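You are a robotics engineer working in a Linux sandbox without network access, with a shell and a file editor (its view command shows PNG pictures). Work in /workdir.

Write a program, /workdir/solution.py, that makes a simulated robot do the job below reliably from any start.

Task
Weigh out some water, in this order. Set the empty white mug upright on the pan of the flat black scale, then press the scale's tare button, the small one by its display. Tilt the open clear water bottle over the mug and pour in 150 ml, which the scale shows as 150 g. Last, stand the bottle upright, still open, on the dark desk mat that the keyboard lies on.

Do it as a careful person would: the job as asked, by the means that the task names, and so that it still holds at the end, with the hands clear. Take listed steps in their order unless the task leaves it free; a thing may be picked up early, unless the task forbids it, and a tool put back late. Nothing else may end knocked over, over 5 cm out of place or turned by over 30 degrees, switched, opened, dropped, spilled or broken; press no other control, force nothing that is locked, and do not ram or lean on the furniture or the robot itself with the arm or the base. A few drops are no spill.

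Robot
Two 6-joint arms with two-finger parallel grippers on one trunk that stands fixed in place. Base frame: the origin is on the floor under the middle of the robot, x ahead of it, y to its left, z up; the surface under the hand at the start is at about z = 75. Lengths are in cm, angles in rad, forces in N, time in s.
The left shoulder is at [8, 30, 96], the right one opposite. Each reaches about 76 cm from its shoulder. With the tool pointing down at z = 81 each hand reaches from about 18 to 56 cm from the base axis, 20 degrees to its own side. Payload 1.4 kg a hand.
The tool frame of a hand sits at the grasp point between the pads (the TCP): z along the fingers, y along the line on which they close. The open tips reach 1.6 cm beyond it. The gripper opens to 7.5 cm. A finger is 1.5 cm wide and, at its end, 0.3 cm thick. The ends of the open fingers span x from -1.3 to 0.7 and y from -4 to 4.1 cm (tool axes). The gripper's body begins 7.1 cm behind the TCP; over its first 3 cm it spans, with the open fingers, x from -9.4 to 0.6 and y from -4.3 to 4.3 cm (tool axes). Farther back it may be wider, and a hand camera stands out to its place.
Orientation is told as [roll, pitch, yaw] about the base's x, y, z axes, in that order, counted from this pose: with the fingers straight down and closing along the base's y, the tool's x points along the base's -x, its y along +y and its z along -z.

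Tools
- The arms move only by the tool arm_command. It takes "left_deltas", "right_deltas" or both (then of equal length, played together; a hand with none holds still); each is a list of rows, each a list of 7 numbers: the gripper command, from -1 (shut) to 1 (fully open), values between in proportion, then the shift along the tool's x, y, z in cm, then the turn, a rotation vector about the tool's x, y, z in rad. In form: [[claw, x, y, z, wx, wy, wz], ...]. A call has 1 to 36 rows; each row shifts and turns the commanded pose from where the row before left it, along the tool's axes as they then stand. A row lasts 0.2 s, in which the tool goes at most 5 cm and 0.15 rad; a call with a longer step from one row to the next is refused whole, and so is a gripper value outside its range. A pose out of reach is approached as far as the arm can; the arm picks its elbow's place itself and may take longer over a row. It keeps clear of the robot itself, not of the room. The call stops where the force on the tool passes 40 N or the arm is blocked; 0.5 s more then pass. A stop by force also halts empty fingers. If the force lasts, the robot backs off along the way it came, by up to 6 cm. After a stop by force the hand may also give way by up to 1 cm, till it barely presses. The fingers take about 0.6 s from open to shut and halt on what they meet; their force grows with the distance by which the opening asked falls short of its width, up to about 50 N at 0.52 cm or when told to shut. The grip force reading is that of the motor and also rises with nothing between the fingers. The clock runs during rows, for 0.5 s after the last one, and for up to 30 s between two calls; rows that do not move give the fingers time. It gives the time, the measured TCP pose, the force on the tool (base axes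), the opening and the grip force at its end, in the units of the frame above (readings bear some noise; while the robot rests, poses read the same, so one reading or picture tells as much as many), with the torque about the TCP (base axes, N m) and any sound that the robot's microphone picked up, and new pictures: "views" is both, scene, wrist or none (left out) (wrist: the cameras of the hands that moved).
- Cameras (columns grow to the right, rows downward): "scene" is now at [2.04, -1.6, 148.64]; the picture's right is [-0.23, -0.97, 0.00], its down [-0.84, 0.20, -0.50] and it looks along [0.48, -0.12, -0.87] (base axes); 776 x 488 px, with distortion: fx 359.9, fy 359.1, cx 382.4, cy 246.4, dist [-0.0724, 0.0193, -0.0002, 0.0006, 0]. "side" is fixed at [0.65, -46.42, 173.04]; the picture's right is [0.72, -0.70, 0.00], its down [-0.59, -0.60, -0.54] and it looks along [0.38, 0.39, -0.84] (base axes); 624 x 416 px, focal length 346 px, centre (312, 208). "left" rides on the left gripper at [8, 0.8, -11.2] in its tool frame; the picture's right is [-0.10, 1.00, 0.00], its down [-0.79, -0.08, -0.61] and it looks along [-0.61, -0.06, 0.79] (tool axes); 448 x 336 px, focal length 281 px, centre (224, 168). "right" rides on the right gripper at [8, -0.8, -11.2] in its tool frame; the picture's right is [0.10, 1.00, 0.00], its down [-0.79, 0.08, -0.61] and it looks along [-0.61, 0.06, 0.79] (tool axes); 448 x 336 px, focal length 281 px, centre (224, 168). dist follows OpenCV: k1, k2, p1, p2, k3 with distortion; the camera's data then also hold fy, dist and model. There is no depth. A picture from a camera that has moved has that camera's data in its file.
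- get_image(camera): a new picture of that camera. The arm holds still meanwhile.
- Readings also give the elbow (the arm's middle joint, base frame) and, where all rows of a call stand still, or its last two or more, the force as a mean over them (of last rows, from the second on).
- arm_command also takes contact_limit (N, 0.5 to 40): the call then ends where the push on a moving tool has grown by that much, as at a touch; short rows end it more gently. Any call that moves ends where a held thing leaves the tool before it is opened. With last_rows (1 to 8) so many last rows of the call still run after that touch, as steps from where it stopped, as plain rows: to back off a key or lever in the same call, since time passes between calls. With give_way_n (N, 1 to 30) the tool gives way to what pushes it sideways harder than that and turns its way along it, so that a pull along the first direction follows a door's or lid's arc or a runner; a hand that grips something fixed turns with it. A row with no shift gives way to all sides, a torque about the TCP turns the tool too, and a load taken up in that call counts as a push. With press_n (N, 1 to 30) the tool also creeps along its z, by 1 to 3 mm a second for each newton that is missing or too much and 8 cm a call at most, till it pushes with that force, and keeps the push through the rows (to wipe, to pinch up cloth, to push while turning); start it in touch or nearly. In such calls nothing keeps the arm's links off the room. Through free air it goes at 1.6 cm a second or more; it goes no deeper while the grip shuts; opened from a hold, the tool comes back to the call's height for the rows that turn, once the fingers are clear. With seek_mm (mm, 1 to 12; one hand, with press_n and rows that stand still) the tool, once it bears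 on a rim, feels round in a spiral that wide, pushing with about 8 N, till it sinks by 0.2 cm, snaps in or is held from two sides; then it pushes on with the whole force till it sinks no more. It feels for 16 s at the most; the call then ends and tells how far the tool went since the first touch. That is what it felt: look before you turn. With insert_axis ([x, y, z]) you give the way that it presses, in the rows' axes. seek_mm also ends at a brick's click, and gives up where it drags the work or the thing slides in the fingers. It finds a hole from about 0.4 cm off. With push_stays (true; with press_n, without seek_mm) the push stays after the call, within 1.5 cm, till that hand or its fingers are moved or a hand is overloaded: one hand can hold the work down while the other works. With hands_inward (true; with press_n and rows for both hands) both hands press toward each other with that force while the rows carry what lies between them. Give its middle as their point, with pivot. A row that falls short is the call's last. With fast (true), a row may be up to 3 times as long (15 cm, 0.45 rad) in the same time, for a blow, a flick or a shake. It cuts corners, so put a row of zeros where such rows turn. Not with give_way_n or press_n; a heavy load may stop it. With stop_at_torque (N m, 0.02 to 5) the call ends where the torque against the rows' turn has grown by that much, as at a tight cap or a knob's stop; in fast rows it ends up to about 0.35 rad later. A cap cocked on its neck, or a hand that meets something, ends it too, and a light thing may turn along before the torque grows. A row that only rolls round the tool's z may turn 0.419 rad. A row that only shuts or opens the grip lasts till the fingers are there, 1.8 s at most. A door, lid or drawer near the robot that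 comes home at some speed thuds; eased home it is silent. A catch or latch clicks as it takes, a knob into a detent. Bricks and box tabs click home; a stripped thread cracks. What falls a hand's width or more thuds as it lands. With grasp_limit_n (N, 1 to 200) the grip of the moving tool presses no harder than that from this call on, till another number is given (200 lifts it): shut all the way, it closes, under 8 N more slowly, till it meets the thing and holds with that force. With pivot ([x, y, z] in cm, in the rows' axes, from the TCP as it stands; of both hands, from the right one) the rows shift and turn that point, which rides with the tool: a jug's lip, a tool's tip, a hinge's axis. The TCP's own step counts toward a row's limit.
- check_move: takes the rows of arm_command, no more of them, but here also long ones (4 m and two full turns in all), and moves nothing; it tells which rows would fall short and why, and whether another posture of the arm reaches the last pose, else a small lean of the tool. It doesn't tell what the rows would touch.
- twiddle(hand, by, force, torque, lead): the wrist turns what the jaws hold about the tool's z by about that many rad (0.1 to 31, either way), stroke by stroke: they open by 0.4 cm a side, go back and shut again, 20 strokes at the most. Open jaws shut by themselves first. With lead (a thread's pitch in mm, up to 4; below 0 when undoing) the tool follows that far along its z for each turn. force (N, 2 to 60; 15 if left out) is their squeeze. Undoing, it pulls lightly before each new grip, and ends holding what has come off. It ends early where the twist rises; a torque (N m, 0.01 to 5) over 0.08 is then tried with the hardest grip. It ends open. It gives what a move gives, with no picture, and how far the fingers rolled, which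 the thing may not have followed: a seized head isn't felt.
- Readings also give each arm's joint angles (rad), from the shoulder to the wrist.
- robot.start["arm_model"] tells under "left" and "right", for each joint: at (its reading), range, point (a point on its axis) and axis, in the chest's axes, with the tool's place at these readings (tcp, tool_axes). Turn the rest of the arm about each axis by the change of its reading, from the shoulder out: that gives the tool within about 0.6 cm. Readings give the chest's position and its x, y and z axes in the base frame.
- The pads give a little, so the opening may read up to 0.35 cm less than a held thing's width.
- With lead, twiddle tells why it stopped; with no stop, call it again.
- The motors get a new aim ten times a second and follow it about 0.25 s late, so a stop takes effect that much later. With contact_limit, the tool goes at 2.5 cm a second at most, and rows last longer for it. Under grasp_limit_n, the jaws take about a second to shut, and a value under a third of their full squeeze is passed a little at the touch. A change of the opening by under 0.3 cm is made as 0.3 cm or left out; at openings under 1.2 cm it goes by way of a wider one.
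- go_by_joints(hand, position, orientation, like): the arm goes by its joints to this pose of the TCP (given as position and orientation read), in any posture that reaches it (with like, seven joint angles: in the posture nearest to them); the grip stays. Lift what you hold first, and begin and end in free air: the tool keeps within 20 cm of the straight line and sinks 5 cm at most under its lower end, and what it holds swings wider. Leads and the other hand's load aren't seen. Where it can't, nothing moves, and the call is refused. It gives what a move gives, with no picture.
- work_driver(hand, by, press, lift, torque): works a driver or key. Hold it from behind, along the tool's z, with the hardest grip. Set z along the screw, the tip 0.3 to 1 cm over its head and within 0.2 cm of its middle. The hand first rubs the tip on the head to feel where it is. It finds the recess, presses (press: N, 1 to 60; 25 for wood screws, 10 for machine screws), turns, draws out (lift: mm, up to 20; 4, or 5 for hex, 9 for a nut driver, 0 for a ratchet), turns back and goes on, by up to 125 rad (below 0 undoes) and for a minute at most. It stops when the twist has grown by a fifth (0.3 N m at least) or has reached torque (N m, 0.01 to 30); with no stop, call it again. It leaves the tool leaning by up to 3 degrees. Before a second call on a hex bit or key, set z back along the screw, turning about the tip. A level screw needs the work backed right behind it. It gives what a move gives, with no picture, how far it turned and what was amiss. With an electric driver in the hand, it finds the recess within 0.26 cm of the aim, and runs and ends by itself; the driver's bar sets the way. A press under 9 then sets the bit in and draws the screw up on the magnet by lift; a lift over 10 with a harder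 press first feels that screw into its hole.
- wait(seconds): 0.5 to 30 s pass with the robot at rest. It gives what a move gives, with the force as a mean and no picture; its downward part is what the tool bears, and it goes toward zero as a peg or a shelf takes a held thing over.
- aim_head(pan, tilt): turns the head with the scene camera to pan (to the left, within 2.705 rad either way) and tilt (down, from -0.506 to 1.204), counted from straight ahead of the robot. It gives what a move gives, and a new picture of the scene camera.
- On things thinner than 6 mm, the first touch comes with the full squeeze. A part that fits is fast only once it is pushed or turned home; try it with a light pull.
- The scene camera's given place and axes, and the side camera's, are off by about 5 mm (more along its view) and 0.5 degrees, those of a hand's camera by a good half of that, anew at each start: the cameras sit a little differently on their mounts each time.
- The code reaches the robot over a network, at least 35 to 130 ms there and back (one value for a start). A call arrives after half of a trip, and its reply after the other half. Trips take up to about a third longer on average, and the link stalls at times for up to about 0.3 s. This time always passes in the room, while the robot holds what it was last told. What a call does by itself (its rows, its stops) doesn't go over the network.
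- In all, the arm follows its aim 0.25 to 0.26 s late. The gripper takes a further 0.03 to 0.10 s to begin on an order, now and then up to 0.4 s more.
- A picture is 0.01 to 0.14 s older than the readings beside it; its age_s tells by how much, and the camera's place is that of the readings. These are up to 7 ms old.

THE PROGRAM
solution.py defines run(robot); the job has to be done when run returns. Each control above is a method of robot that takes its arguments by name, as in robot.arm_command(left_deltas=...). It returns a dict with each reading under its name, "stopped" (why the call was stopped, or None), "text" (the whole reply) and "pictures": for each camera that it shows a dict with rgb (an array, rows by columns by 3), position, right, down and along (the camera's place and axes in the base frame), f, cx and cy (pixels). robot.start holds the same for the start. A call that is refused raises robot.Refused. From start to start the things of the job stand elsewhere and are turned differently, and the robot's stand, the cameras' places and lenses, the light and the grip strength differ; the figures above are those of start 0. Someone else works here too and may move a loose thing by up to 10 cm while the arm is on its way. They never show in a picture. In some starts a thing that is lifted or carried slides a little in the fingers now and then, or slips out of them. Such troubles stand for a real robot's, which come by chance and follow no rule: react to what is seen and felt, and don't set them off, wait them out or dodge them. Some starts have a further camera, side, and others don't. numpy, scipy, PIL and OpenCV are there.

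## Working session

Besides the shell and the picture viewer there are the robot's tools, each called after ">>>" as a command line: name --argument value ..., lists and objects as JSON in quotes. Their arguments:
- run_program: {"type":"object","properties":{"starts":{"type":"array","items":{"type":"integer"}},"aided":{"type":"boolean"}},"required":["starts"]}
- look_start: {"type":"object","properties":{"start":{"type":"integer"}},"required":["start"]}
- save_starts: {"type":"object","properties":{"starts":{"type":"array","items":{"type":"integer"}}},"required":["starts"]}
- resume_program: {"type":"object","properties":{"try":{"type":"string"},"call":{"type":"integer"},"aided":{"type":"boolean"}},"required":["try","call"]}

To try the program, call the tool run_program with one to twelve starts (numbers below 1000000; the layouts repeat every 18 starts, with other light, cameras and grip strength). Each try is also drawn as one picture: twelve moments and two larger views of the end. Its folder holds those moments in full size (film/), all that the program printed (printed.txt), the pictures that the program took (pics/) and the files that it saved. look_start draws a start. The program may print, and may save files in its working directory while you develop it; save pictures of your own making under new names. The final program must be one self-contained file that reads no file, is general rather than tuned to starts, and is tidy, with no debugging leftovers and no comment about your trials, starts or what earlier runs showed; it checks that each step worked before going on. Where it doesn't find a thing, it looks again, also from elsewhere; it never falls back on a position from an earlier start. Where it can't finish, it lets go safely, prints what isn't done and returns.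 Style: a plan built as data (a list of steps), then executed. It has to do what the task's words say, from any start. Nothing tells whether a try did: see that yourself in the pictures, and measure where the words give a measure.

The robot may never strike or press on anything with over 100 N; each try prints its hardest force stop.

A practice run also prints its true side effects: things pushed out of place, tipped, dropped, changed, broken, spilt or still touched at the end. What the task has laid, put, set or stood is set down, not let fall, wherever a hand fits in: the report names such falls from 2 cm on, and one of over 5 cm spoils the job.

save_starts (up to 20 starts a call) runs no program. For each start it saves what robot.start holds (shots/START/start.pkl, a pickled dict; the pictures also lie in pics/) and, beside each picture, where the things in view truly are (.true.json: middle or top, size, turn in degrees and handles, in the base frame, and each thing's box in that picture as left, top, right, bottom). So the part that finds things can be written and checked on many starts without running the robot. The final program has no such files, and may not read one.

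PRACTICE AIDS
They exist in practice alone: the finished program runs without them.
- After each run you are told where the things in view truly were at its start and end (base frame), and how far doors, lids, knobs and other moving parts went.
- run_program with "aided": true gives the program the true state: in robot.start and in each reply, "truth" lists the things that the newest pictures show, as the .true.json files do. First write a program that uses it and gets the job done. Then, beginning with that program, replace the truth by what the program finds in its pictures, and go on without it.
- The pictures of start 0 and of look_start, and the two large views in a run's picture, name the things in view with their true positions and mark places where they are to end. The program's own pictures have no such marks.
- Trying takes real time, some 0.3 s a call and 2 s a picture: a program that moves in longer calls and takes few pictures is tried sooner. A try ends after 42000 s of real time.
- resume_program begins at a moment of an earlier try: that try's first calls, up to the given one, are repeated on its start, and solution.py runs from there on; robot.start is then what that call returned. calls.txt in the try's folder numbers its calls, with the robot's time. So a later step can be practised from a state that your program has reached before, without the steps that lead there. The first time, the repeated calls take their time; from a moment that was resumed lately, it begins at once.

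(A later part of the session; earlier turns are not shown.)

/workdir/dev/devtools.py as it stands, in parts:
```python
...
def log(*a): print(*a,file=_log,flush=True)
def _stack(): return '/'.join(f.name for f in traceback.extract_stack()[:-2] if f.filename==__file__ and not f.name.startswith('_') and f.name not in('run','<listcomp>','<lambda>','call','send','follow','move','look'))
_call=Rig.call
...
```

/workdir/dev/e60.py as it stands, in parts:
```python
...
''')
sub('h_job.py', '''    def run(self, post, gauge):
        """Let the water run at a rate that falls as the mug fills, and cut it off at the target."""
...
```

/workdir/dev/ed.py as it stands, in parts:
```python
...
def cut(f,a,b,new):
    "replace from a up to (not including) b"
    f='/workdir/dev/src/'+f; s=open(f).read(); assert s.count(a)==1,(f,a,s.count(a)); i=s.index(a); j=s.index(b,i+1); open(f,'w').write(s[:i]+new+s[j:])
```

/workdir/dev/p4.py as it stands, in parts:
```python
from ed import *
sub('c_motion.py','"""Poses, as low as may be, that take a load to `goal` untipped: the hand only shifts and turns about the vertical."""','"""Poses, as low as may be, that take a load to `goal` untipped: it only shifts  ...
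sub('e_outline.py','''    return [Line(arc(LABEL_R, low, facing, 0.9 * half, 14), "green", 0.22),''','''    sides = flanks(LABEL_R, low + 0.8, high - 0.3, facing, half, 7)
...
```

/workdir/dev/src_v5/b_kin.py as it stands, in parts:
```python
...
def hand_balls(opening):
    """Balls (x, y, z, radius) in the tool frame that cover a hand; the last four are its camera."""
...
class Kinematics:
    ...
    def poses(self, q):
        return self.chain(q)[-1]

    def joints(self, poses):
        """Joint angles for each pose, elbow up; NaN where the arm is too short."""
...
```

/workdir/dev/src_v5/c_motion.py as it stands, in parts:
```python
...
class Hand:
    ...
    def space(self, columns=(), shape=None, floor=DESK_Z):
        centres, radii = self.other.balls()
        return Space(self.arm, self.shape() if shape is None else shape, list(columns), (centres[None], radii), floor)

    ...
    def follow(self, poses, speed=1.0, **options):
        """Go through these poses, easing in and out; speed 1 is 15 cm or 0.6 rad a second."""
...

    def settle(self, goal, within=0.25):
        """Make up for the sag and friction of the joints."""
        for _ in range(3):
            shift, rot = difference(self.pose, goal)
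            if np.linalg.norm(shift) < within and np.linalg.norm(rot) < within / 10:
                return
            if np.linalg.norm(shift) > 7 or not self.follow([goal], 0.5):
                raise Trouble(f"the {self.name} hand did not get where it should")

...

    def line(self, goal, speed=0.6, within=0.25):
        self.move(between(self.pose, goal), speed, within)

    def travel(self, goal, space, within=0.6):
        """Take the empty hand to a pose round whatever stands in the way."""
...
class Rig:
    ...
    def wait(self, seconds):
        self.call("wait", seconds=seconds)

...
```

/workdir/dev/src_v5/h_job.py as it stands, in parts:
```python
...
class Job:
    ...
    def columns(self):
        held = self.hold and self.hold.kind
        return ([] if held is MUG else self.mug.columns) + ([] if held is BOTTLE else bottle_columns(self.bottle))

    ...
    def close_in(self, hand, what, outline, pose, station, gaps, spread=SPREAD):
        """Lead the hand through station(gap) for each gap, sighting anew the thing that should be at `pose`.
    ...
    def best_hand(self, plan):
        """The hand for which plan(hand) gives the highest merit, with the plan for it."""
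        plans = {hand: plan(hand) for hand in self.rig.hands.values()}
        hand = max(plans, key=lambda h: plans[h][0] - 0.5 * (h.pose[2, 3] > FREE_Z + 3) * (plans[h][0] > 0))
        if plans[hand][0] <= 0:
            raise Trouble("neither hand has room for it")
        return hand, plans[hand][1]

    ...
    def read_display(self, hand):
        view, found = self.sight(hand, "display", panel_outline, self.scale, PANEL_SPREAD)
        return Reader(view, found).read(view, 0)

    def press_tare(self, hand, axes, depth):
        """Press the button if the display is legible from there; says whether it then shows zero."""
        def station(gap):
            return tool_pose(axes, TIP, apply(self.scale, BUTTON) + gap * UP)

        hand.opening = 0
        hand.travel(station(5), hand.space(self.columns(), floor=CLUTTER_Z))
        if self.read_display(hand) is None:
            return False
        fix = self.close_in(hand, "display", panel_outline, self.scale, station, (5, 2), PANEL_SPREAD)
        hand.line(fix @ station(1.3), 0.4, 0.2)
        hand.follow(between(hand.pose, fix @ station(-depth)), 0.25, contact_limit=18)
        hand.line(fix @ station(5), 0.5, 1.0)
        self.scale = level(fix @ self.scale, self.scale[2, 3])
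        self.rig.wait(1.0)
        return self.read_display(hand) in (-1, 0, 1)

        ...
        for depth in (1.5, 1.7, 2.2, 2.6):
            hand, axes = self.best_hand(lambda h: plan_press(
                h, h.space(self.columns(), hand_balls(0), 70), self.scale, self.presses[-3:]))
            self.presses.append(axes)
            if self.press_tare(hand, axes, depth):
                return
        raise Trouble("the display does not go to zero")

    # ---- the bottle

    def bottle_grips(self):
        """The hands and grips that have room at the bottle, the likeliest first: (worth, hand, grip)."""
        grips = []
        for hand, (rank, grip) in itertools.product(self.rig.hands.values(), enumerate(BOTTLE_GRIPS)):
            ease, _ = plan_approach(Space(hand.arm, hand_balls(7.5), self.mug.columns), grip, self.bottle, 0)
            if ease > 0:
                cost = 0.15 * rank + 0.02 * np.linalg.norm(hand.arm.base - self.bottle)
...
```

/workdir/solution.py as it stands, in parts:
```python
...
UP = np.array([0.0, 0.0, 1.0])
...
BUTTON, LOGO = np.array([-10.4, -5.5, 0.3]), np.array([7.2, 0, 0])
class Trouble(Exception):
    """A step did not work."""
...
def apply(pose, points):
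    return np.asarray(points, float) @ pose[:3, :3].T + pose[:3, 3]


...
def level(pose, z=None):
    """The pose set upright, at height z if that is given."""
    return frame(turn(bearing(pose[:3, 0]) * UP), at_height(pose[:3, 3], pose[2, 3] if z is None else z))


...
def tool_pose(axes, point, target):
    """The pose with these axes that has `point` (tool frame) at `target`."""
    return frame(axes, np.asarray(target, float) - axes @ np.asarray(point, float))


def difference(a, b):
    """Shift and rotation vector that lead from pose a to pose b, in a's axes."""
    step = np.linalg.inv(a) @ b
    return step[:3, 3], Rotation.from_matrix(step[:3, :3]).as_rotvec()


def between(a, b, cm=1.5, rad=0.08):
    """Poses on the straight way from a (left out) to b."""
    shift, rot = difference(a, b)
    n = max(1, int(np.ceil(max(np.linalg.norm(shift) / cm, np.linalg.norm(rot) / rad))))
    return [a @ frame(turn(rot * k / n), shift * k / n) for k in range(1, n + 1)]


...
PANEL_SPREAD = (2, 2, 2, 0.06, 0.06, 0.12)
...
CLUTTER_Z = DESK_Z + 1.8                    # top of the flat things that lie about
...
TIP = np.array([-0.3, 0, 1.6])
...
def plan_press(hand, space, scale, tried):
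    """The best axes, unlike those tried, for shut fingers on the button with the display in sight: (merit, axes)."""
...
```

View /workdir/dev/m1.png

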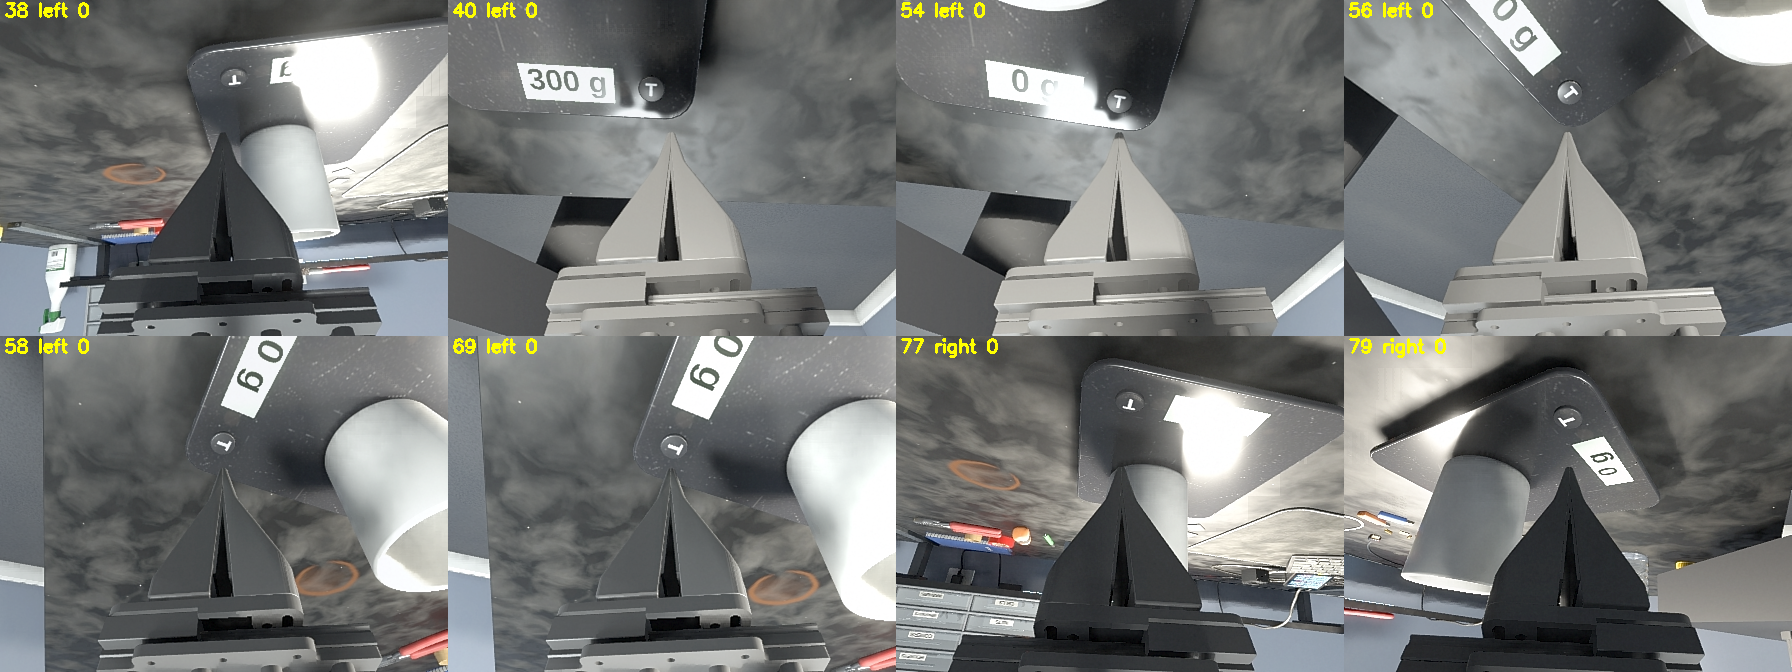

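```bash
cd /workdir/dev; cat > e61.py <<'EOF'
from ed import *
cut('h_job.py', '    def press_tare(self, hand, axes, depth):', '    # ---- the bottle', '''    def over_button(self, axes, gap):
        return tool_pose(axes, TIP, apply(self.scale, BUTTON) + gap * UP)

    def press_tare(self, hand, axes, depth):
        station = partial(self.over_button, axes)
        fix = self.close_in(hand, "display", panel_outline, self.scale, station, (5, 2), PANEL_SPREAD)
        hand.line(fix @ station(1.3), 0.4, 0.2)
        hand.follow(between(hand.pose, fix @ station(-depth)), 0.25, contact_limit=18)
        hand.line(fix @ station(5), 0.5, 1.0)
        self.scale = level(fix @ self.scale, self.scale[2, 3])
        self.rig.wait(1.0)

    def tare(self):
        """Press the button, from a side from which the display is legible, till that shows zero."""
        zero, pressed = (-1, 0, 1), False
        for depth in (1.5, 1.7, 2.2, 2.6):
            hand, axes = self.best_hand(lambda h: plan_press(
                h, h.space(self.columns(), hand_balls(0), 70), self.scale, self.presses[-3:]))
            self.presses.append(axes)
            hand.opening = 0
            hand.travel(self.over_button(axes, 5), hand.space(self.columns(), floor=CLUTTER_Z))
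            shown = self.read_display(hand)
            if shown is not None and not (pressed and shown in zero):
                self.press_tare(hand, axes, depth)
                shown, pressed = self.read_display(hand), True
            if pressed and shown in zero:
                return
        raise Trouble("the display is not seen to go to zero")

''')
cut('c_motion.py', '    def settle(self, goal, within=0.25):', '    def line(self, goal', '''    def go(self, poses, speed):
        if not self.follow(poses, speed):
            raise Trouble(f"the {self.name} hand was stopped: {self.rig.reading['stopped']}")

    def settle(self, goal, within=0.25):
        """Make up for the sag and friction of the joints."""
        for _ in range(3):
            shift, rot = difference(self.pose, goal)
            if np.linalg.norm(shift) < within and np.linalg.norm(rot) < within / 10:
                return
            if np.linalg.norm(shift) > 7:
                raise Trouble(f"the {self.name} hand did not get where it should")
            self.go([goal], 0.5)

    def move(self, poses, speed=1.0, within=0.6):
        self.go(poses, speed)
        self.settle(poses[-1], within)

''')
EOF
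python3 e61.py; sed -i "s/'send','follow','move','look'/'send','follow','move','look','go'/" devtools.py; ./build.sh; awk 'length>120' ../solution.py; python3 unused.py; (timeout 400 python3 mock3.py 5 8 n > /tmp/m_n.txt 2>&1 &); timeout 400 python3 mock3.py 30 33 n slip; sleep 10; cat /tmp/m_n.txt; cat src/b_kin.py src/d_view.py
```

```text
2021 ../solution.py
[]
panel_outline {'eye'}
advance {'grams', 'brim', 'weir'}
30 s 13 mug [ 37. -30.] bot [41. 22.] r g0 tow -172 tw 90 posts 1111 cpu 21 OK  stand the bottle on the mat: slip.
31 s 8 mug [ 45. -27.] bot [40. 13.] l g0 tow -180 tw 90 posts 1008 cpu 25 OK  stand the bottle on the mat: slip.
32 s 15 mug [ 51. -39.] bot [50. 19.] l g0 tow -128 tw 90 posts 784 cpu 20 OK  stand the bottle on the mat: slip.
5 s 0 mug [ 48. -40.] bot [35.  9.] l g0 tow -142 tw 90 posts 934 cpu 20 OK
6 s 8 mug [ 41. -28.] bot [45. 23.] l g0 tow -105 tw 45 posts 404 cpu 18 OK
7 s 12 mug [ 57. -36.] bot [44. 22.] l g0 tow -142 tw 90 posts 988 cpu 16 OK

# ---------------------------------------------------------------- arm model

def hand_balls(opening):
    """Balls (x, y, z, radius) in the tool frame that cover a hand; the last four are its camera."""
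    balls = [(-4.4, 0, z, 3.1) for z in (-17, -14, -11)]
    balls += [(x, y, -8.3, 1.6) for x in (-8.2, -5.8, -3.3, -0.8) for y in (-3, 0, 3)]
    for z, back, r, n in ((1.1, -0.5, 0.5, 1), (-0.1, -2.0, 0.6, 2), (-1.5, -3.2, 0.7, 3),
                          (-3.0, -4.5, 0.85, 3), (-4.6, -6.8, 1.0, 4), (-6.2, -8.9, 1.15, 5)):
        balls += [(x, side * (opening / 2 + r), z, r) for x in np.linspace(back, 0.5 - r, n) for side in (-1, 1)]
    balls += [(-0.6, y, -7.3, 1.25) for y in (-3, -1.5, 0, 1.5, 3)]
    balls += [(x, 0, -12.2, 1.2) for x in (0.5, 3, 5.5)] + [(8.7, 0, -11.9, 2.1)]
    return np.array(balls, float)


class Kinematics:
    """One arm: swivel, shoulder, elbow, wrist pitch, wrist yaw and roll, measured on arm_model."""

    def __init__(self, model, chest):
        used = [0, 1, 3, 4, 5, 6]
        point = np.array(model["point"])[used] + chest
        axis, at = np.array(model["axis"])[used], np.array(model["at"])[used]
        out = np.cross(axis[1], UP)
        upper, fore = point[2] - point[1], point[3] - point[2]
        along = np.cross(axis[1], axis[4])
        wrist = point[3] + ((point[4] - point[3]) @ along) * along
        self.base = at_height(point[0], point[1][2])
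        self.offset = (point[1] - point[0]) @ out
        self.upper, self.fore = np.linalg.norm(upper), np.linalg.norm(fore)
        self.crook = np.arctan2(fore @ out, fore[2]) - at[1] - at[2]
        self.neck = np.linalg.norm(wrist - point[3])
        self.tcp = np.array(model["tool_axes"]) @ (np.array(model["tcp"]) + chest - wrist)
        limits = np.array(model["range"])[used]
        limits[4] -= limits[4].mean()
        limits[0] = -2.3, 2.3
        self.low, self.high = limits.T

    @staticmethod
    def ray(swivel, angle):
        return np.stack([np.sin(angle) * np.cos(swivel), np.sin(angle) * np.sin(swivel), np.cos(angle)], -1)

    def chain(self, q):
        """For rows of joint angles: the points and axes along the arm, and the tool's poses."""
        swivel, a, b, c, yaw, roll = np.atleast_2d(q).T
        shoulder = self.base + self.offset * self.ray(swivel, np.pi / 2 + 0 * a)
        elbow = shoulder + self.upper * self.ray(swivel, a)
        corner = elbow + 6 * self.ray(swivel, a + b - np.pi / 2)
        pitch = elbow + self.fore * self.ray(swivel, a + b + self.crook)
        along, across = self.ray(swivel, a + b + c), self.ray(swivel, a + b + c + np.pi / 2)
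        wrist = pitch + self.neck * along
        z = np.cos(yaw)[:, None] * along + np.sin(yaw)[:, None] * np.cross(along, across)
        x = np.cos(roll)[:, None] * across + np.sin(roll)[:, None] * np.cross(z, across)
        poses = np.tile(np.eye(4), (len(a), 1, 1))
        poses[:, :3, :3] = np.stack([x, np.cross(z, x), z], -1)
        poses[:, :3, 3] = wrist + poses[:, :3, :3] @ self.tcp
        return shoulder, elbow, corner, pitch, wrist, across, poses

    def poses(self, q):
        return self.chain(q)[-1]

    def joints(self, poses):
        """Joint angles for each pose, elbow up; NaN where the arm is too short."""
        poses = np.asarray(poses).reshape(-1, 4, 4)
        x, z = poses[:, :3, 0], poses[:, :3, 2]
        wrist = poses[:, :3, 3] - poses[:, :3, :3] @ self.tcp - self.base
        swivel = np.arctan2(wrist[:, 1], wrist[:, 0])
        out = self.ray(swivel, np.pi / 2 + 0 * swivel)
        total = np.arctan2((z * out).sum(1), z[:, 2]) % (2 * np.pi)
        along, across = self.ray(swivel, total), self.ray(swivel, total + np.pi / 2)
        yaw = np.arcsin(np.clip((z * np.cross(along, across)).sum(1), -1, 1))
        roll = np.arctan2((x * np.cross(z, across)).sum(1), (x * across).sum(1))
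        pitch = wrist - self.neck * along - self.offset * out
        r, h = (pitch * out).sum(1), pitch[:, 2]
        with np.errstate(invalid="ignore"):
            bend = np.arccos((r * r + h * h - self.upper ** 2 - self.fore ** 2) / (2 * self.upper * self.fore))
        a = np.arctan2(r, h) - np.arctan2(self.fore * np.sin(bend), self.upper + self.fore * np.cos(bend))
        b = bend - self.crook
        return np.stack([swivel, a, b, total - a - b, yaw, roll], -1)

    def slack(self, q):
        """How far each posture is from a joint's end or a singular one; below 0 if out of reach."""
        q = np.atleast_2d(q)
        ends = np.minimum(q - self.low, self.high - q).min(1)
        wrist = self.chain(np.nan_to_num(q))[4]
        singular = np.minimum.reduce([q[:, 2] + self.crook - 0.3, 1.45 - abs(q[:, 4]),
                                      (np.linalg.norm((wrist - self.base)[:, :2], axis=1) - 11) / 20])
        return np.nan_to_num(np.minimum(ends, singular), nan=-1)

    def balls(self, q, carried):
        """Centres and radii of balls that cover the arm and, last, `carried` (tool frame)."""
        shoulder, elbow, corner, pitch, wrist, across, poses = self.chain(np.nan_to_num(q))
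        links = [(shoulder + (elbow - shoulder) * t, 4.0) for t in (0.25, 0.5, 0.75)] + [(elbow, 4.8)]
        links += [(corner + (pitch - corner) * t, 3.8) for t in (0, 0.25, 0.5, 0.75, 1)]
        links += [((pitch + wrist) / 2, 3.4), (wrist - 4.5 * across, 3.6), (wrist - 7.5 * across, 3.8)]
        hand = carried[:, :3] @ poses[:, :3, :3].transpose(0, 2, 1) + poses[:, None, :3, 3]
        centres = np.concatenate([np.stack([c for c, _ in links], 1), hand], 1)
        return centres, np.concatenate([[r for _, r in links], carried[:, 3]])

    def sweep(self, poses, carried):
        """The balls of all these poses together."""
        centres, radii = self.balls(self.joints(poses), carried)
        return centres.reshape(1, -1, 3), np.tile(radii, len(poses))


LINK_BALLS, UPPER_BALLS = 12, 3


def box_distance(points, low, high):
    beyond = np.maximum(np.subtract(low, points), np.subtract(points, high))
    return np.linalg.norm(np.maximum(beyond, 0), axis=-1) + np.minimum(beyond.max(-1), 0)


def column_distance(points, centre, radius, top):
    side = np.linalg.norm(points[..., :2] - np.asarray(centre)[:2], axis=-1) - radius
    above = points[..., 2] - top
    return np.hypot(np.maximum(side, 0), np.maximum(above, 0)) + np.minimum(np.maximum(side, above), 0)


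@dataclass
class Space:
    """What one arm has to keep clear of."""
    arm: Kinematics
    carried: np.ndarray                              # balls of the hand and its load
    columns: list = field(default_factory=list)      # (centre, radius, top) of standing things
    others: tuple = None                             # balls of the other arm
    floor: float = DESK_Z

    def clearance(self, q):
        centres, radii = self.arm.balls(q, self.carried)
        gaps = [box_distance(centres, (-9, -44, 79), (16, 44, 86.4)), column_distance(centres, (-3, 0), 4, 200)]
        gaps += [column_distance(centres, *column) for column in self.columns]
        gap = (np.min(gaps, 0) - radii).min(1)
        gap = np.minimum(gap, (centres[..., 2] - radii)[:, UPPER_BALLS:].min(1) - self.floor)
        hand, hand_radii = centres[:, LINK_BALLS - 3:], radii[LINK_BALLS - 3:]
        gap = np.minimum(gap, (column_distance(hand, self.arm.base, 5.5, 100) - hand_radii).min(1))
        pairs = [(hand, hand_radii, centres[:, :UPPER_BALLS], radii[:UPPER_BALLS]),
                 (centres[:, LINK_BALLS + 15:], radii[LINK_BALLS + 15:], centres[:, 3:7], radii[3:7])]
        if self.others is not None:
            pairs.append((centres, radii + 1, *self.others))
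        for a, ra, b, rb in pairs:
            squares = (a * a).sum(-1)[:, :, None] + (b * b).sum(-1)[:, None] - 2 * a @ b.transpose(0, 2, 1)
            gap = np.minimum(gap, (np.sqrt(np.maximum(squares, 0)) - ra[:, None] - rb).min((1, 2)))
        return gap


# ---------------------------------------------------------------- pictures

class View:
    """A picture with its camera, and the balls of the robot that may hide things in it."""

    def __init__(self, camera, picture, balls=()):
        self.camera = camera
        self.play = 13 if camera in HANDS else 5            # over how many cells of the desk the camera may err
        self.rgb, self.balls = np.ascontiguousarray(picture["rgb"]), np.reshape(balls, (-1, 4))
        self.pose = frame(np.column_stack([picture[k] for k in ("right", "down", "along")]), picture["position"])
        self.focal = np.array([picture["f"], picture.get("fy", picture["f"])])
        self.centre = np.array([picture["cx"], picture["cy"]]) - 0.5
        self.dist = np.array(picture.get("dist", np.zeros(5)), float)

    @property
    def eye(self):
        return self.pose[:3, 3]

    def depth(self, points):
        return (np.asarray(points, float) - self.eye) @ self.pose[:3, 2]

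    def project(self, points):
        local = (np.asarray(points, float) - self.eye) @ self.pose[:3, :3]
        x, y = np.moveaxis(local[..., :2] / np.maximum(local[..., 2:], 1e-3), -1, 0)
        k1, k2, p1, p2, _ = self.dist
        r2 = np.minimum(x * x + y * y, 3)
        gain = 1 + k1 * r2 + k2 * r2 * r2
        bent = [x * gain + 2 * p1 * x * y + p2 * (r2 + 2 * x * x), y * gain + p1 * (r2 + 2 * y * y) + 2 * p2 * x * y]
        return np.stack(bent, -1) * self.focal + self.centre

    @cached_property
    def tones(self):
        """Brightness, as it is and against the surroundings, and how green and how yellow each pixel is."""
        red, green, blue = cv2.split(cv2.GaussianBlur(self.rgb.astype(np.float32), (0, 0), 0.7))
        grey = (red + green + blue) / 3
        return {"grey": grey, "light": grey / (cv2.GaussianBlur(grey, (0, 0), 7) + 12),
                "white": np.minimum(np.minimum(red, green), blue),
                "green": (green - np.maximum(red, blue)) / (grey + 25),
                "yellow": (np.minimum(red, green) - blue) / (grey + 25)}

    @cached_property
    def free_depth(self):
        """How far each pixel sees before the robot is in the way."""
        image = np.full(self.rgb.shape[:2], 1e3, np.float32)
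        depths, pixels = self.depth(self.balls[:, :3]), self.project(self.balls[:, :3])
        for k in np.argsort(-depths):
            if depths[k] > 2 * self.balls[k, 3]:
                radius = self.focal[0] * self.balls[k, 3] / depths[k]
                cv2.circle(image, tuple(map(int, pixels[k])), int(radius) + 1, float(depths[k]), -1)
        image[:2], image[-2:], image[:, :2], image[:, -2:] = 0, 0, 0, 0
        return image

    def inside(self, pixels):
        return ((pixels >= 0) & (pixels < self.rgb.shape[1::-1])).all(-1)

    def shows(self, points, pixels=None):
        depth = self.depth(points)
        pixels = self.project(points) if pixels is None else pixels
        return (depth > 2) & (sample(self.free_depth, pixels, cv2.INTER_NEAREST) > depth)

    def at(self, tone, points):
        return sample(self.tones[tone], self.project(points))


def sample(image, pixels, how=cv2.INTER_LINEAR):
    """The values of an image at an array of pixels."""
    flat = np.clip(pixels, -1e4, 1e4).astype(np.float32).reshape(-1, 2)
    rows = np.resize(flat, (len(flat) // 1024 + 1, 1024, 2))
    values = cv2.remap(image, rows, None, how, borderMode=cv2.BORDER_REPLICATE)
    return values.reshape(-1)[:len(flat)].reshape(pixels.shape[:-1])
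```

```bash
cd /workdir/dev; cat src/e_outline.py src/f_find.py
```

```text
# ---------------------------------------------------------------- outlines of things

# How far a thing may be from where it is expected: cm along and rad about each axis.
SPREAD = (2, 2, 2, 0.06, 0.06, 0.06)
PANEL_SPREAD = (2, 2, 2, 0.06, 0.06, 0.12)
LEVEL_SPREAD = (2, 2, 0.05, 0.002, 0.002, 0.2)
HELD_SPREAD = (2, 0.2, 2, 0.02, 0.2, 0.02)      # in the tool frame, between the pads


@dataclass
class Line:
    """A line on a thing: an edge with more of `tone` on its left, or a stripe of `width`."""
    points: np.ndarray
    tone: str
    contrast: float
    width: float = 0.0
    either_side: bool = False

    def trace(self, view, points):
        """Where these points of it show, its left-hand normals there, and the pixels to a cm."""
        pixels = view.project(points)
        along = unit(np.gradient(pixels, axis=-2) + 1e-9)
        return pixels, along[..., ::-1] * (1, -1), view.focal[0] / np.maximum(view.depth(points), 2)

    def response(self, view, pixels, normals, scale, blur):
        """How much these pixels look like the line; 1 is as it should be."""
        image = view.tones[self.tone]
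        across = normals * np.maximum(self.width * scale + 0.5 * blur, blur)[..., None]
        left, right = sample(image, pixels + across), sample(image, pixels - across)
        if self.width:
            return (sample(image, pixels) - np.maximum(left, right)) / self.contrast
        return (abs(left - right) if self.either_side else left - right) / self.contrast


def arc(radius, z, middle, half, n):
    angles = np.asarray(middle)[..., None] + np.asarray(half)[..., None] * np.linspace(-1 + 1 / n, 1 - 1 / n, n)
    return np.stack([radius * np.cos(angles), radius * np.sin(angles), z + 0 * angles], -1)


def flanks(radius, low, high, facing, half, n):
    """The two sides of an upright cylinder as they show."""
    heights = np.linspace(low, high, n)[:, None] * UP
    return arc(radius, 0, facing + half, 0, 1) + heights, arc(radius, 0, facing - half, 0, 1) + heights[::-1]


def near_side(eye, radius):
    """Middle and half width of the part of an upright cylinder that faces the eye."""
    return np.arctan2(eye[..., 1], eye[..., 0]), np.arccos(np.minimum(radius / np.hypot(eye[..., 0], eye[..., 1]), 1))


def mug_shadow(eye, n=7):
    facing, half = near_side(eye, MUG_R)
    rounds = arc(MUG_R, MUG_H - 0.2, facing + np.pi, np.pi - half, 2 * n), arc(MUG_R - 0.15, 0.2, facing, half, n)
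    return [Line(points, "light", 0.5) for points in (*rounds, *flanks(MUG_R, 1, MUG_H - 1, facing, half, n))]


def mug_outline(eye):
    facing, half = near_side(eye, MUG_R)
    return [*mug_shadow(eye, 10), Line(arc(MUG_R - 0.5, MUG_H - 0.1, facing, -np.pi, 36), "light", 0.15),
            Line(arc(MUG_R - 0.05, MUG_H - 0.2, facing, half, 14), "light", 0.12)]


def ring_outline(eye):
    facing, _ = near_side(eye, RING_R)
    return [Line(arc(RING_R, RING_H, facing, 1.7, 14), "yellow", 0.12, 0.6),
            Line(arc(RING_R - 0.15, RING_H, facing + np.pi, 1.4, 4), "yellow", 0.12, 0.6)]


def label_outline(eye, radius=BOTTLE_R):
    facing, half = near_side(eye, radius)
    low, high = LABEL
    sides = flanks(radius, low + 0.8, high - 0.3, facing, half, 7)
    return [Line(arc(radius, low, facing, 0.9 * half, 14), "green", 0.22),
            Line(arc(radius, high, facing, -0.9 * half, 10), "light", 0.25),
            *(Line(p, "green", 0.2) for p in flanks(radius, low + 0.1, low + 0.35, facing, half, 3)),
            *(Line(p, "light", 0.35, either_side=True) for p in sides)]


def bottle_outline(eye):
    return ring_outline(eye) + label_outline(eye)


def held_bottle_outline(eye):
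    """The label from close by, where the thin green line along its top shows too."""
    facing, half = near_side(eye, GRIPPED_R)
    return [*label_outline(eye, GRIPPED_R),
            Line(arc(GRIPPED_R, LABEL[1] + 0.1, facing, 0.85 * half, 10), "green", 0.1, 0.25)]


def segment(a, b, n):
    return np.linspace(a, b, 2 * n + 1)[1::2]


def panel_outline(eye):
    """The scale's display and the T on its tare button."""
    corners = DISPLAY + np.array([(1, 1, 0), (-1, 1, 0), (-1, -1, 0), (1, -1, 0), (1, 1, 0)]) * (*DISPLAY_SIZE, 0) / 2
    sides = [Line(segment(a, b, n), "light", 0.6) for a, b, n in zip(corners, corners[1:], (7, 12, 7, 12))]
    strokes = ((0.36, -0.35, 0), (0.36, 0.35, 0)), ((0.2, 0, 0), (-0.45, 0, 0))
    return sides + [Line(BUTTON + segment(a, b, 4), "light", 0.4, 0.22) for a, b in strokes]


def scale_outline(eye):
    return [*panel_outline(eye), Line(LOGO + segment((0, -2, 0), (0, 2, 0), 8), "light", 0.3, 0.6)]


def likeness(view, lines, pose, shifts=((0, 0, 0),), blur=1.5):
    """For each shift of the thing: how well its lines show, and how much of them is in sight."""
    values, seen = [], []
    for line in lines:
        points = apply(pose, line.points) + np.asarray(shifts)[:, None]
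        pixels, normals, scale = line.trace(view, points)
        values.append(np.clip(line.response(view, pixels, normals, scale, blur), -0.5, 1))
        seen.append(view.shows(points, pixels))
    values, seen = np.hstack(values), np.hstack(seen)
    return (values * seen).sum(1) / np.maximum(seen.sum(1), 1), seen.mean(1)


def lines_of(outline, view, pose):
    return outline(apply(np.linalg.inv(pose), view.eye))


def search(view, outline, pose, reach, depths=(-2, -1, 0, 1, 2), count=4):
    """The shifts of a thing, within `reach` across the line of sight, that fit the picture best."""
    lines = lines_of(outline, view, pose)
    middle = apply(pose, np.vstack([line.points for line in lines]).mean(0))
    ray, step = unit(middle - view.eye), 3.5 * max(view.depth(middle), 8) / view.focal[0]
    right = unit(np.cross(view.pose[:3, 1], ray))
    ticks = np.arange(-(reach // step), reach // step + 1) * step
    grid = np.stack(np.meshgrid(ticks, ticks, depths, indexing="ij"), -1)
    shifts = grid.reshape(-1, 3) @ np.array([right, np.cross(ray, right), ray])
    value, seen = likeness(view, lines, pose, shifts, 3.0)
    score = ((value - 0.2) * seen - 0.01 * np.linalg.norm(shifts, axis=1)).reshape(grid.shape[:3])
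    peaks = np.flatnonzero(score == ndimage.maximum_filter(score, 3))
    return shifts[peaks[np.argsort(-score.flat[peaks])[:count]]]


def refine(view, outline, pose, spread, shift=(0, 0, 0)):
    """Draw the lines onto the picture.  `spread` is how far `pose` may be off."""
    pivot = apply(pose, np.vstack([line.points for line in lines_of(outline, view, pose)]).mean(0))

    def moved(x):
        return frame(turn(x[3:]), pivot + x[:3]) @ shifted(pose, -pivot)

    x, prior = np.concatenate([shift, np.zeros(3)]), np.diag(1 / np.square(spread))
    for reach in (6, 4, 3, 2):
        now, offsets, rows = moved(x), np.arange(-reach, reach + 0.1, 0.25)[:, None], []
        nudged = [moved(x + 1e-3 * axis) for axis in np.eye(6)]
        for line in lines_of(outline, view, now):
            points = apply(now, line.points)
            pixels, normals, scale = line.trace(view, points)
            response = line.response(view, pixels + offsets[..., None] * normals, normals, scale, 1.2)
            best = np.argmax(response * np.exp(-0.4 * (offsets / reach) ** 2), 0)
            weight = np.clip(response[best, np.arange(len(best))], 0, 1) * (abs(offsets[best, 0]) < reach)
            slopes = [((view.project(apply(p, line.points)) - pixels) * normals).sum(1) / 1e-3 for p in nudged]
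            rows.append(np.column_stack([*slopes, offsets[best, 0], weight * view.shows(points, pixels)]))
        rows = np.vstack(rows)
        slopes, gaps, step = rows[:, :6], rows[:, 6], np.zeros(6)
        for _ in range(5):
            weights = 0.4 * rows[:, 7] / (1 + ((gaps - slopes @ step) / (0.35 * reach)) ** 2)
            step = np.linalg.solve(slopes.T * weights @ slopes + prior, slopes.T @ (weights * gaps) - prior @ x)
        x = x + step
    return moved(x)


def fit_quality(view, outline, pose):
    """How well a thing shows at this pose, from 0 to 1."""
    value, seen = likeness(view, lines_of(outline, view, pose), pose)
    return float(value[0] * min(1, 0.4 + seen[0]) * (seen[0] > 0.25))


def locate(view, outline, pose, reach=4.0, spread=SPREAD, depths=(-2, -1, 0, 1, 2)):
    """Find a thing near `pose` in a close picture: (its pose, how well it shows)."""
    fits = [refine(view, outline, pose, spread, shift) for shift in search(view, outline, pose, reach, depths)]
    return max(((fit, fit_quality(view, outline, fit)) for fit in fits), key=lambda fit: fit[1])


# ---------------------------------------------------------------- finding things on the desk

CELL = 0.35
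ELSEWHERE = 25.0            # from this far apart on, two places are rivals
DESK = np.stack(np.meshgrid(np.arange(-20, 105, CELL), np.arange(-102, 102, CELL), [0], indexing="ij"), -1)[:, :, 0]


def ramp(value, low, high):
    return np.clip((value - low) / (high - low), 0, 1)


def mug_score(view, feet):
    """How much speaks for a mug at each of these places."""
    score = np.zeros(len(feet))
    white, pixels = view.tones["white"], view.project(feet + MUG_H * UP)
    bright = sample(cv2.dilate(white, np.ones((35, 35))), pixels) > max(110, 1.4 * np.median(white))
    bright &= (view.depth(feet) > 10) & view.inside(pixels)
    for part in np.array_split(np.flatnonzero(bright), 1 + bright.sum() // 4000):
        value, seen = likeness(view, mug_shadow(view.eye - feet[part]), np.eye(4), feet[part], 1.8)
        score[part] = ramp(value, 0.3, 1) * seen
    return score


def bottle_score(view, feet):
    """The same for the bottle: a yellow ring, with a hole if seen from above, or else with a label below it."""
    score, yellow = np.zeros(len(feet)), view.tones["yellow"]
    yellow = cv2.dilate(yellow - cv2.GaussianBlur(yellow, (0, 0), 12), np.ones((7, 7)))
    likely = view.shows(feet + RING_H * UP) & (sample(yellow, view.project(feet + RING_H * UP)) > 0.07)
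    feet = feet[likely]
    rings = (feet + RING_H * UP)[:, None]
    on, facing = rings + circle(0, RING_R, 12), rings + circle(0, 2.9, 12) @ view.pose[:3, :3].T
    ring, beside = np.percentile(view.at("yellow", on), 30, 1), np.percentile(view.at("yellow", facing), 70, 1)
    hole = ramp((ring - view.at("yellow", rings[:, 0])) / np.maximum(ring - beside, 0.05), 0.15, 0.6)
    hole *= ramp(view.at("grey", on).mean(1) / (view.at("grey", rings[:, 0]) + 1), 0.85, 1.05)
    band = feet[:, None] + arc(BOTTLE_R, LABEL[0] + 0.4, near_side(view.eye - feet, BOTTLE_R)[0], 1.0, 9)
    green = view.at("green", band).mean(1) - view.at("green", band - 2.5 * UP).mean(1)
    edges, _ = likeness(view, label_outline(view.eye - feet), np.eye(4), feet, 1.8)
    label = ramp(edges, 0.1, 0.5) + ramp(green, 0.01, 0.1)
    steep = ramp(unit(view.eye - feet)[:, 2], np.sin(np.radians(55)), np.sin(np.radians(72)))
    score[likely] = ramp(ring - beside, 0.03, 0.14) * (0.15 + 0.85 * np.maximum(steep * hole, label / 2))
    return score


def pooled(views, scores):
    """The pictures' scores added up over the cameras, each camera with its best, and with some play."""
    best = {}
    for view, values in zip(views, scores):
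        values = 0.82 * cv2.dilate(values, np.ones((view.play, view.play))) + 0.18 * values
        best[view.camera] = np.maximum(best.get(view.camera, 0), values)
    return sum(best.values())


def find_standing(views, score, z=DESK_Z, near=None):
    """Where the pictures agree best that a round thing stands: (foot, evidence)."""
    feet = DESK + z * UP
    if near is None:
        wanted = (abs(feet[..., 0] - 36) < 44) & (abs(feet[..., 1]) < 80)
    else:
        wanted = np.linalg.norm((feet - near)[..., :2], axis=-1) < 16
    scores = np.zeros((len(views), *wanted.shape))
    scores[:, wanted] = [score(view, feet[wanted]) for view in views]
    total = pooled(views, scores)
    best = np.unravel_index(np.argmax(ndimage.gaussian_filter(total, 1.0)), total.shape)
    return feet[best], float(total[best])


def find_handle(sightings):
    """The bearing of the mug's handle, from pairs of a view and the mug's pose in it."""
    bearings = np.radians(np.arange(0, 360, 6))
    bow = np.array([(5.0, 7.9), (6.0, 7.6), (6.8, 6.8), (7.2, 5.6), (6.9, 4.4), (6.1, 3.3), (5.0, 2.6)])
    total = np.zeros(len(bearings))
    for view, pose in sightings:
        foot = pose[:3, 3]
        points = foot + np.stack([arc(r, z, bearings, 0, 1)[:, 0] for r, z in bow], 1)
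        body = view.project(np.vstack([circle(foot + z * UP, MUG_R + 0.5, 24) for z in (0, MUG_H)]))
        hull = cv2.convexHull(body.round().astype(np.int32))
        covered = cv2.fillConvexPoly(np.zeros(view.rgb.shape[:2], np.float32), hull, 1)
        if not covered.any():
            continue
        clear = view.shows(points) & (sample(covered, view.project(points)) < 0.5)
        grey = view.at("grey", points)
        beside = np.minimum(np.roll(grey, 3, 0), np.roll(grey, -3, 0))
        white, ground = np.median(view.tones["grey"][covered > 0]), np.median(grey)
        like = ramp(grey - np.maximum(beside, ground), 0, 0.5 * max(white - ground, 30))
        total = total + ((like - 0.3) * clear).mean(1)
    return bearings[np.argmax(ndimage.gaussian_filter1d(total, 1.0, mode="wrap"))]


def from_above(view, z):
    """The log of the brightness all over the level z, and where that is in sight."""
    points = DESK + z * UP
    return np.log(view.at("white", points) + 10), view.shows(points).astype(np.float32)


def patch(image, x, y, length, width):
    """At each cell, the mean over a patch that lies (x, y) cm off it."""
    mean = cv2.blur(image, (max(1, round(width / CELL)), max(1, round(length / CELL))))
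    return np.roll(mean, (-round(x / CELL), -round(y / CELL)), (0, 1))


def find_flat(views, score, z, yaws, middle=(40, 0), radius=80):
    """Places within `radius` of `middle` where the pictures show a flat thing, the best first: (pose, evidence)."""
    layers, size = [from_above(view, z) for view in views], int(2 * (radius + 25) / CELL)
    wanted = np.hypot(*(np.indices((size, size)) - size / 2)) * CELL < radius
    found, flags = [], cv2.INTER_LINEAR | cv2.WARP_INVERSE_MAP
    for yaw in yaws:
        axes = turn(yaw * UP)[:2, :2]
        origin = middle[:2] - axes @ (size / 2 * CELL * np.ones(2))
        warp = np.column_stack([axes[::-1, ::-1], ((origin - DESK[0, 0, :2]) / CELL)[::-1]])
        turned = ([cv2.warpAffine(image, warp, (size, size), flags=flags) for image in layer] for layer in layers)
        total = wanted * pooled(views, (score(*layer) for layer in turned))
        for _ in range(2):
            _, evidence, _, pixel = cv2.minMaxLoc(total)
            found.append((frame(turn(yaw * UP), at_height(origin + axes @ pixel[::-1] * CELL, z)), evidence))
            cv2.circle(total, pixel, round(ELSEWHERE / CELL), 0, -1)
    return sorted(found, key=lambda place: -place[1])


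def display_score(light, seen):
    """A bright field with a mark in it, dark all round, with the T on its right and the plain pan beyond."""
    length, width = DISPLAY_SIZE
    ends = [patch(light, 0, side * (width / 2 - 0.7), length - 0.5, 0.7) for side in (-1, 1)]
    around = [patch(light, x * (length / 2 + 0.7), y * width / 4, 0.7, width / 2) for x in (-1, 1) for y in (-1, 1)]
    around += [patch(light, 0, side * (width / 2 + 0.7), length, 0.7) for side in (-1, 1)]
    field = ramp(np.minimum(*ends) - np.maximum.reduce(around), 0.1, 0.7)
    x, y, _ = BUTTON - DISPLAY
    mark = ramp(patch(light, x, y, 1.0, 1.0) - patch(light, x, -y, 1.0, 1.0), 0, 0.3)
    detail = light - cv2.GaussianBlur(light, (0, 0), 3)
    logo = ramp(patch(cv2.dilate(detail, np.ones((3, 1))), LOGO[0] - DISPLAY[0], 0, 0, 5), 0.03, 0.3)
    plain = ramp(patch(abs(detail), 8, 0, 9, 12), 0.05, 0.015)
    return field * (0.3 + 0.25 * mark + 0.2 * logo + 0.25 * plain) * (patch(seen, 0, 0, length + 2, width + 2) > 0.9)


def keyboard_score(light, seen):
    """Long rows of keys side by side."""
    detail = np.clip(light - cv2.GaussianBlur(light, (0, 0), 2), -0.15, 0.15)
    rows = patch(detail, 0, 0, 0, 10)
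    phase = 2 * np.pi * CELL / KEY_PITCH * np.arange(len(light), dtype=np.float32)[:, None]
    beat = np.hypot(*(patch(rows * wave(phase), 0, 0, 2 * KEY_PITCH, 0) for wave in (np.cos, np.sin)))
    beat = np.minimum.reduce([patch(beat, x, y, 0, 0) for x in (-2.7, 0, 2.7) for y in (-6, 6)])
    keys = patch(abs(detail - rows), 0, 0, 8, 20)
    return ramp(beat, 0.01, 0.04) * ramp(keys, 0.015, 0.03) * (patch(seen, 0, 0, 8, 20) > 0.8)


def mat_score(light, seen):
    """The light seam round the mat."""
    total = 0
    for axis in (0, 1):
        seam = light - np.maximum(np.roll(light, 3, axis), np.roll(light, -3, axis))
        seam = cv2.dilate(np.clip(seam / 0.15, -0.3, 1), np.ones((2, 2))) * cv2.erode(seen, np.ones((7, 7)))
        for side in (-1, 1):
            offset, size = [0, 0], [m - 4 for m in MAT_SIZE]
            offset[axis], size[axis] = side * (MAT_SIZE[axis] / 2 - 0.2), 0
            total = total + np.sqrt(ramp(patch(seam - 0.15 * seen, *offset, *size), 0, 0.7))
    return total / 4


def find_scale(views, near=None):
    """The pose of the middle of the pan, x pointing away from the display: (pose, evidence)."""
    z = DESK_Z + SCALE_H
    if near is None:
        display, evidence = find_flat(views, display_score, z, all_round(7.5))[0]
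    else:
        yaws = bearing(near[:3, 0]) + np.radians(np.arange(-30, 31, 7.5))
        display, evidence = find_flat(views, display_score, z, yaws, apply(near, DISPLAY), 20)[0]
    fits = [locate(view, scale_outline, display @ frame(origin=-DISPLAY), 1.5, LEVEL_SPREAD, (0,)) for view in views]
    return level(max(fits, key=lambda fit: fit[1])[0], z), evidence


def find_mat(views):
    """The pose of the mat, or None unless its seam stands out from all rivals, the keyboard counting in its favour."""
    z = DESK_Z + MAT_H
    (mat, evidence), *others = find_flat(views, mat_score, z, np.radians(np.arange(-90, 90, 2)))
    rival = max([0.1] + [value for pose, value in others if np.linalg.norm((pose - mat)[:3, 3]) > ELSEWHERE])
    keyboards = find_flat(views, keyboard_score, DESK_Z + KEY_H, np.radians(np.arange(-90, 90, 4)))
    inner = np.array(MAT_SIZE) / 2 - 2
    on_mat = max([0] + [value for pose, value in keyboards if (abs(np.linalg.solve(mat, pose)[:2, 3]) < inner).all()])
    if evidence / rival + 0.5 * on_mat / len({view.camera for view in views}) < 1.5:
        return None
    yaws = bearing(mat[:3, 0]) + np.radians(np.arange(-2, 2.1, 0.5))
    return find_flat(views, mat_score, z, yaws, mat[:3, 3], 4)[0][0]


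def find_spots(views, mat):
    """Places on the mat that show plain, and how far each is from the mat's edge or anything on it."""
    ticks = [np.arange(-size / 2, size / 2, CELL) for size in MAT_SIZE]
    points = apply(mat, np.stack(np.meshgrid(*ticks, [0], indexing="ij"), -1)[:, :, 0])
    plain, busy = np.zeros((2, *points.shape[:2]))
    for view in views:
        light = np.log(view.at("grey", points) + 10)
        detail = cv2.blur(abs(light - cv2.GaussianBlur(light, (0, 0), 2)), (7, 7))
        seen = ndimage.binary_erosion(view.shows(points), iterations=5, border_value=1)
        calm, lively = np.percentile(detail[seen], (20, 85)) if seen.any() else (0, 0)
        rough = detail > max(1.9 * calm, 0.62 * calm + 0.38 * lively)
        plain, busy = plain + (seen & ~rough), busy + (seen & rough)
    room = ndimage.distance_transform_edt(np.pad(ndimage.median_filter(plain > busy, 7), 1))[1:-1, 1:-1] * CELL
    points, room = points[::6, ::6], room[::6, ::6]
    return points[room > BOTTLE_R + 1], room[room > BOTTLE_R + 1]
```

```bash
cd /workdir/dev; rm -rf src_v6; cp -r src src_v6; cp ../solution.py sol_v6.py; md5sum ../solution.py; grep -n -E "open\(|pickle|truth|import os" ../solution.py
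```

```text
76009b9be231a2430132f8cf6a749b58  ../solution.py
```

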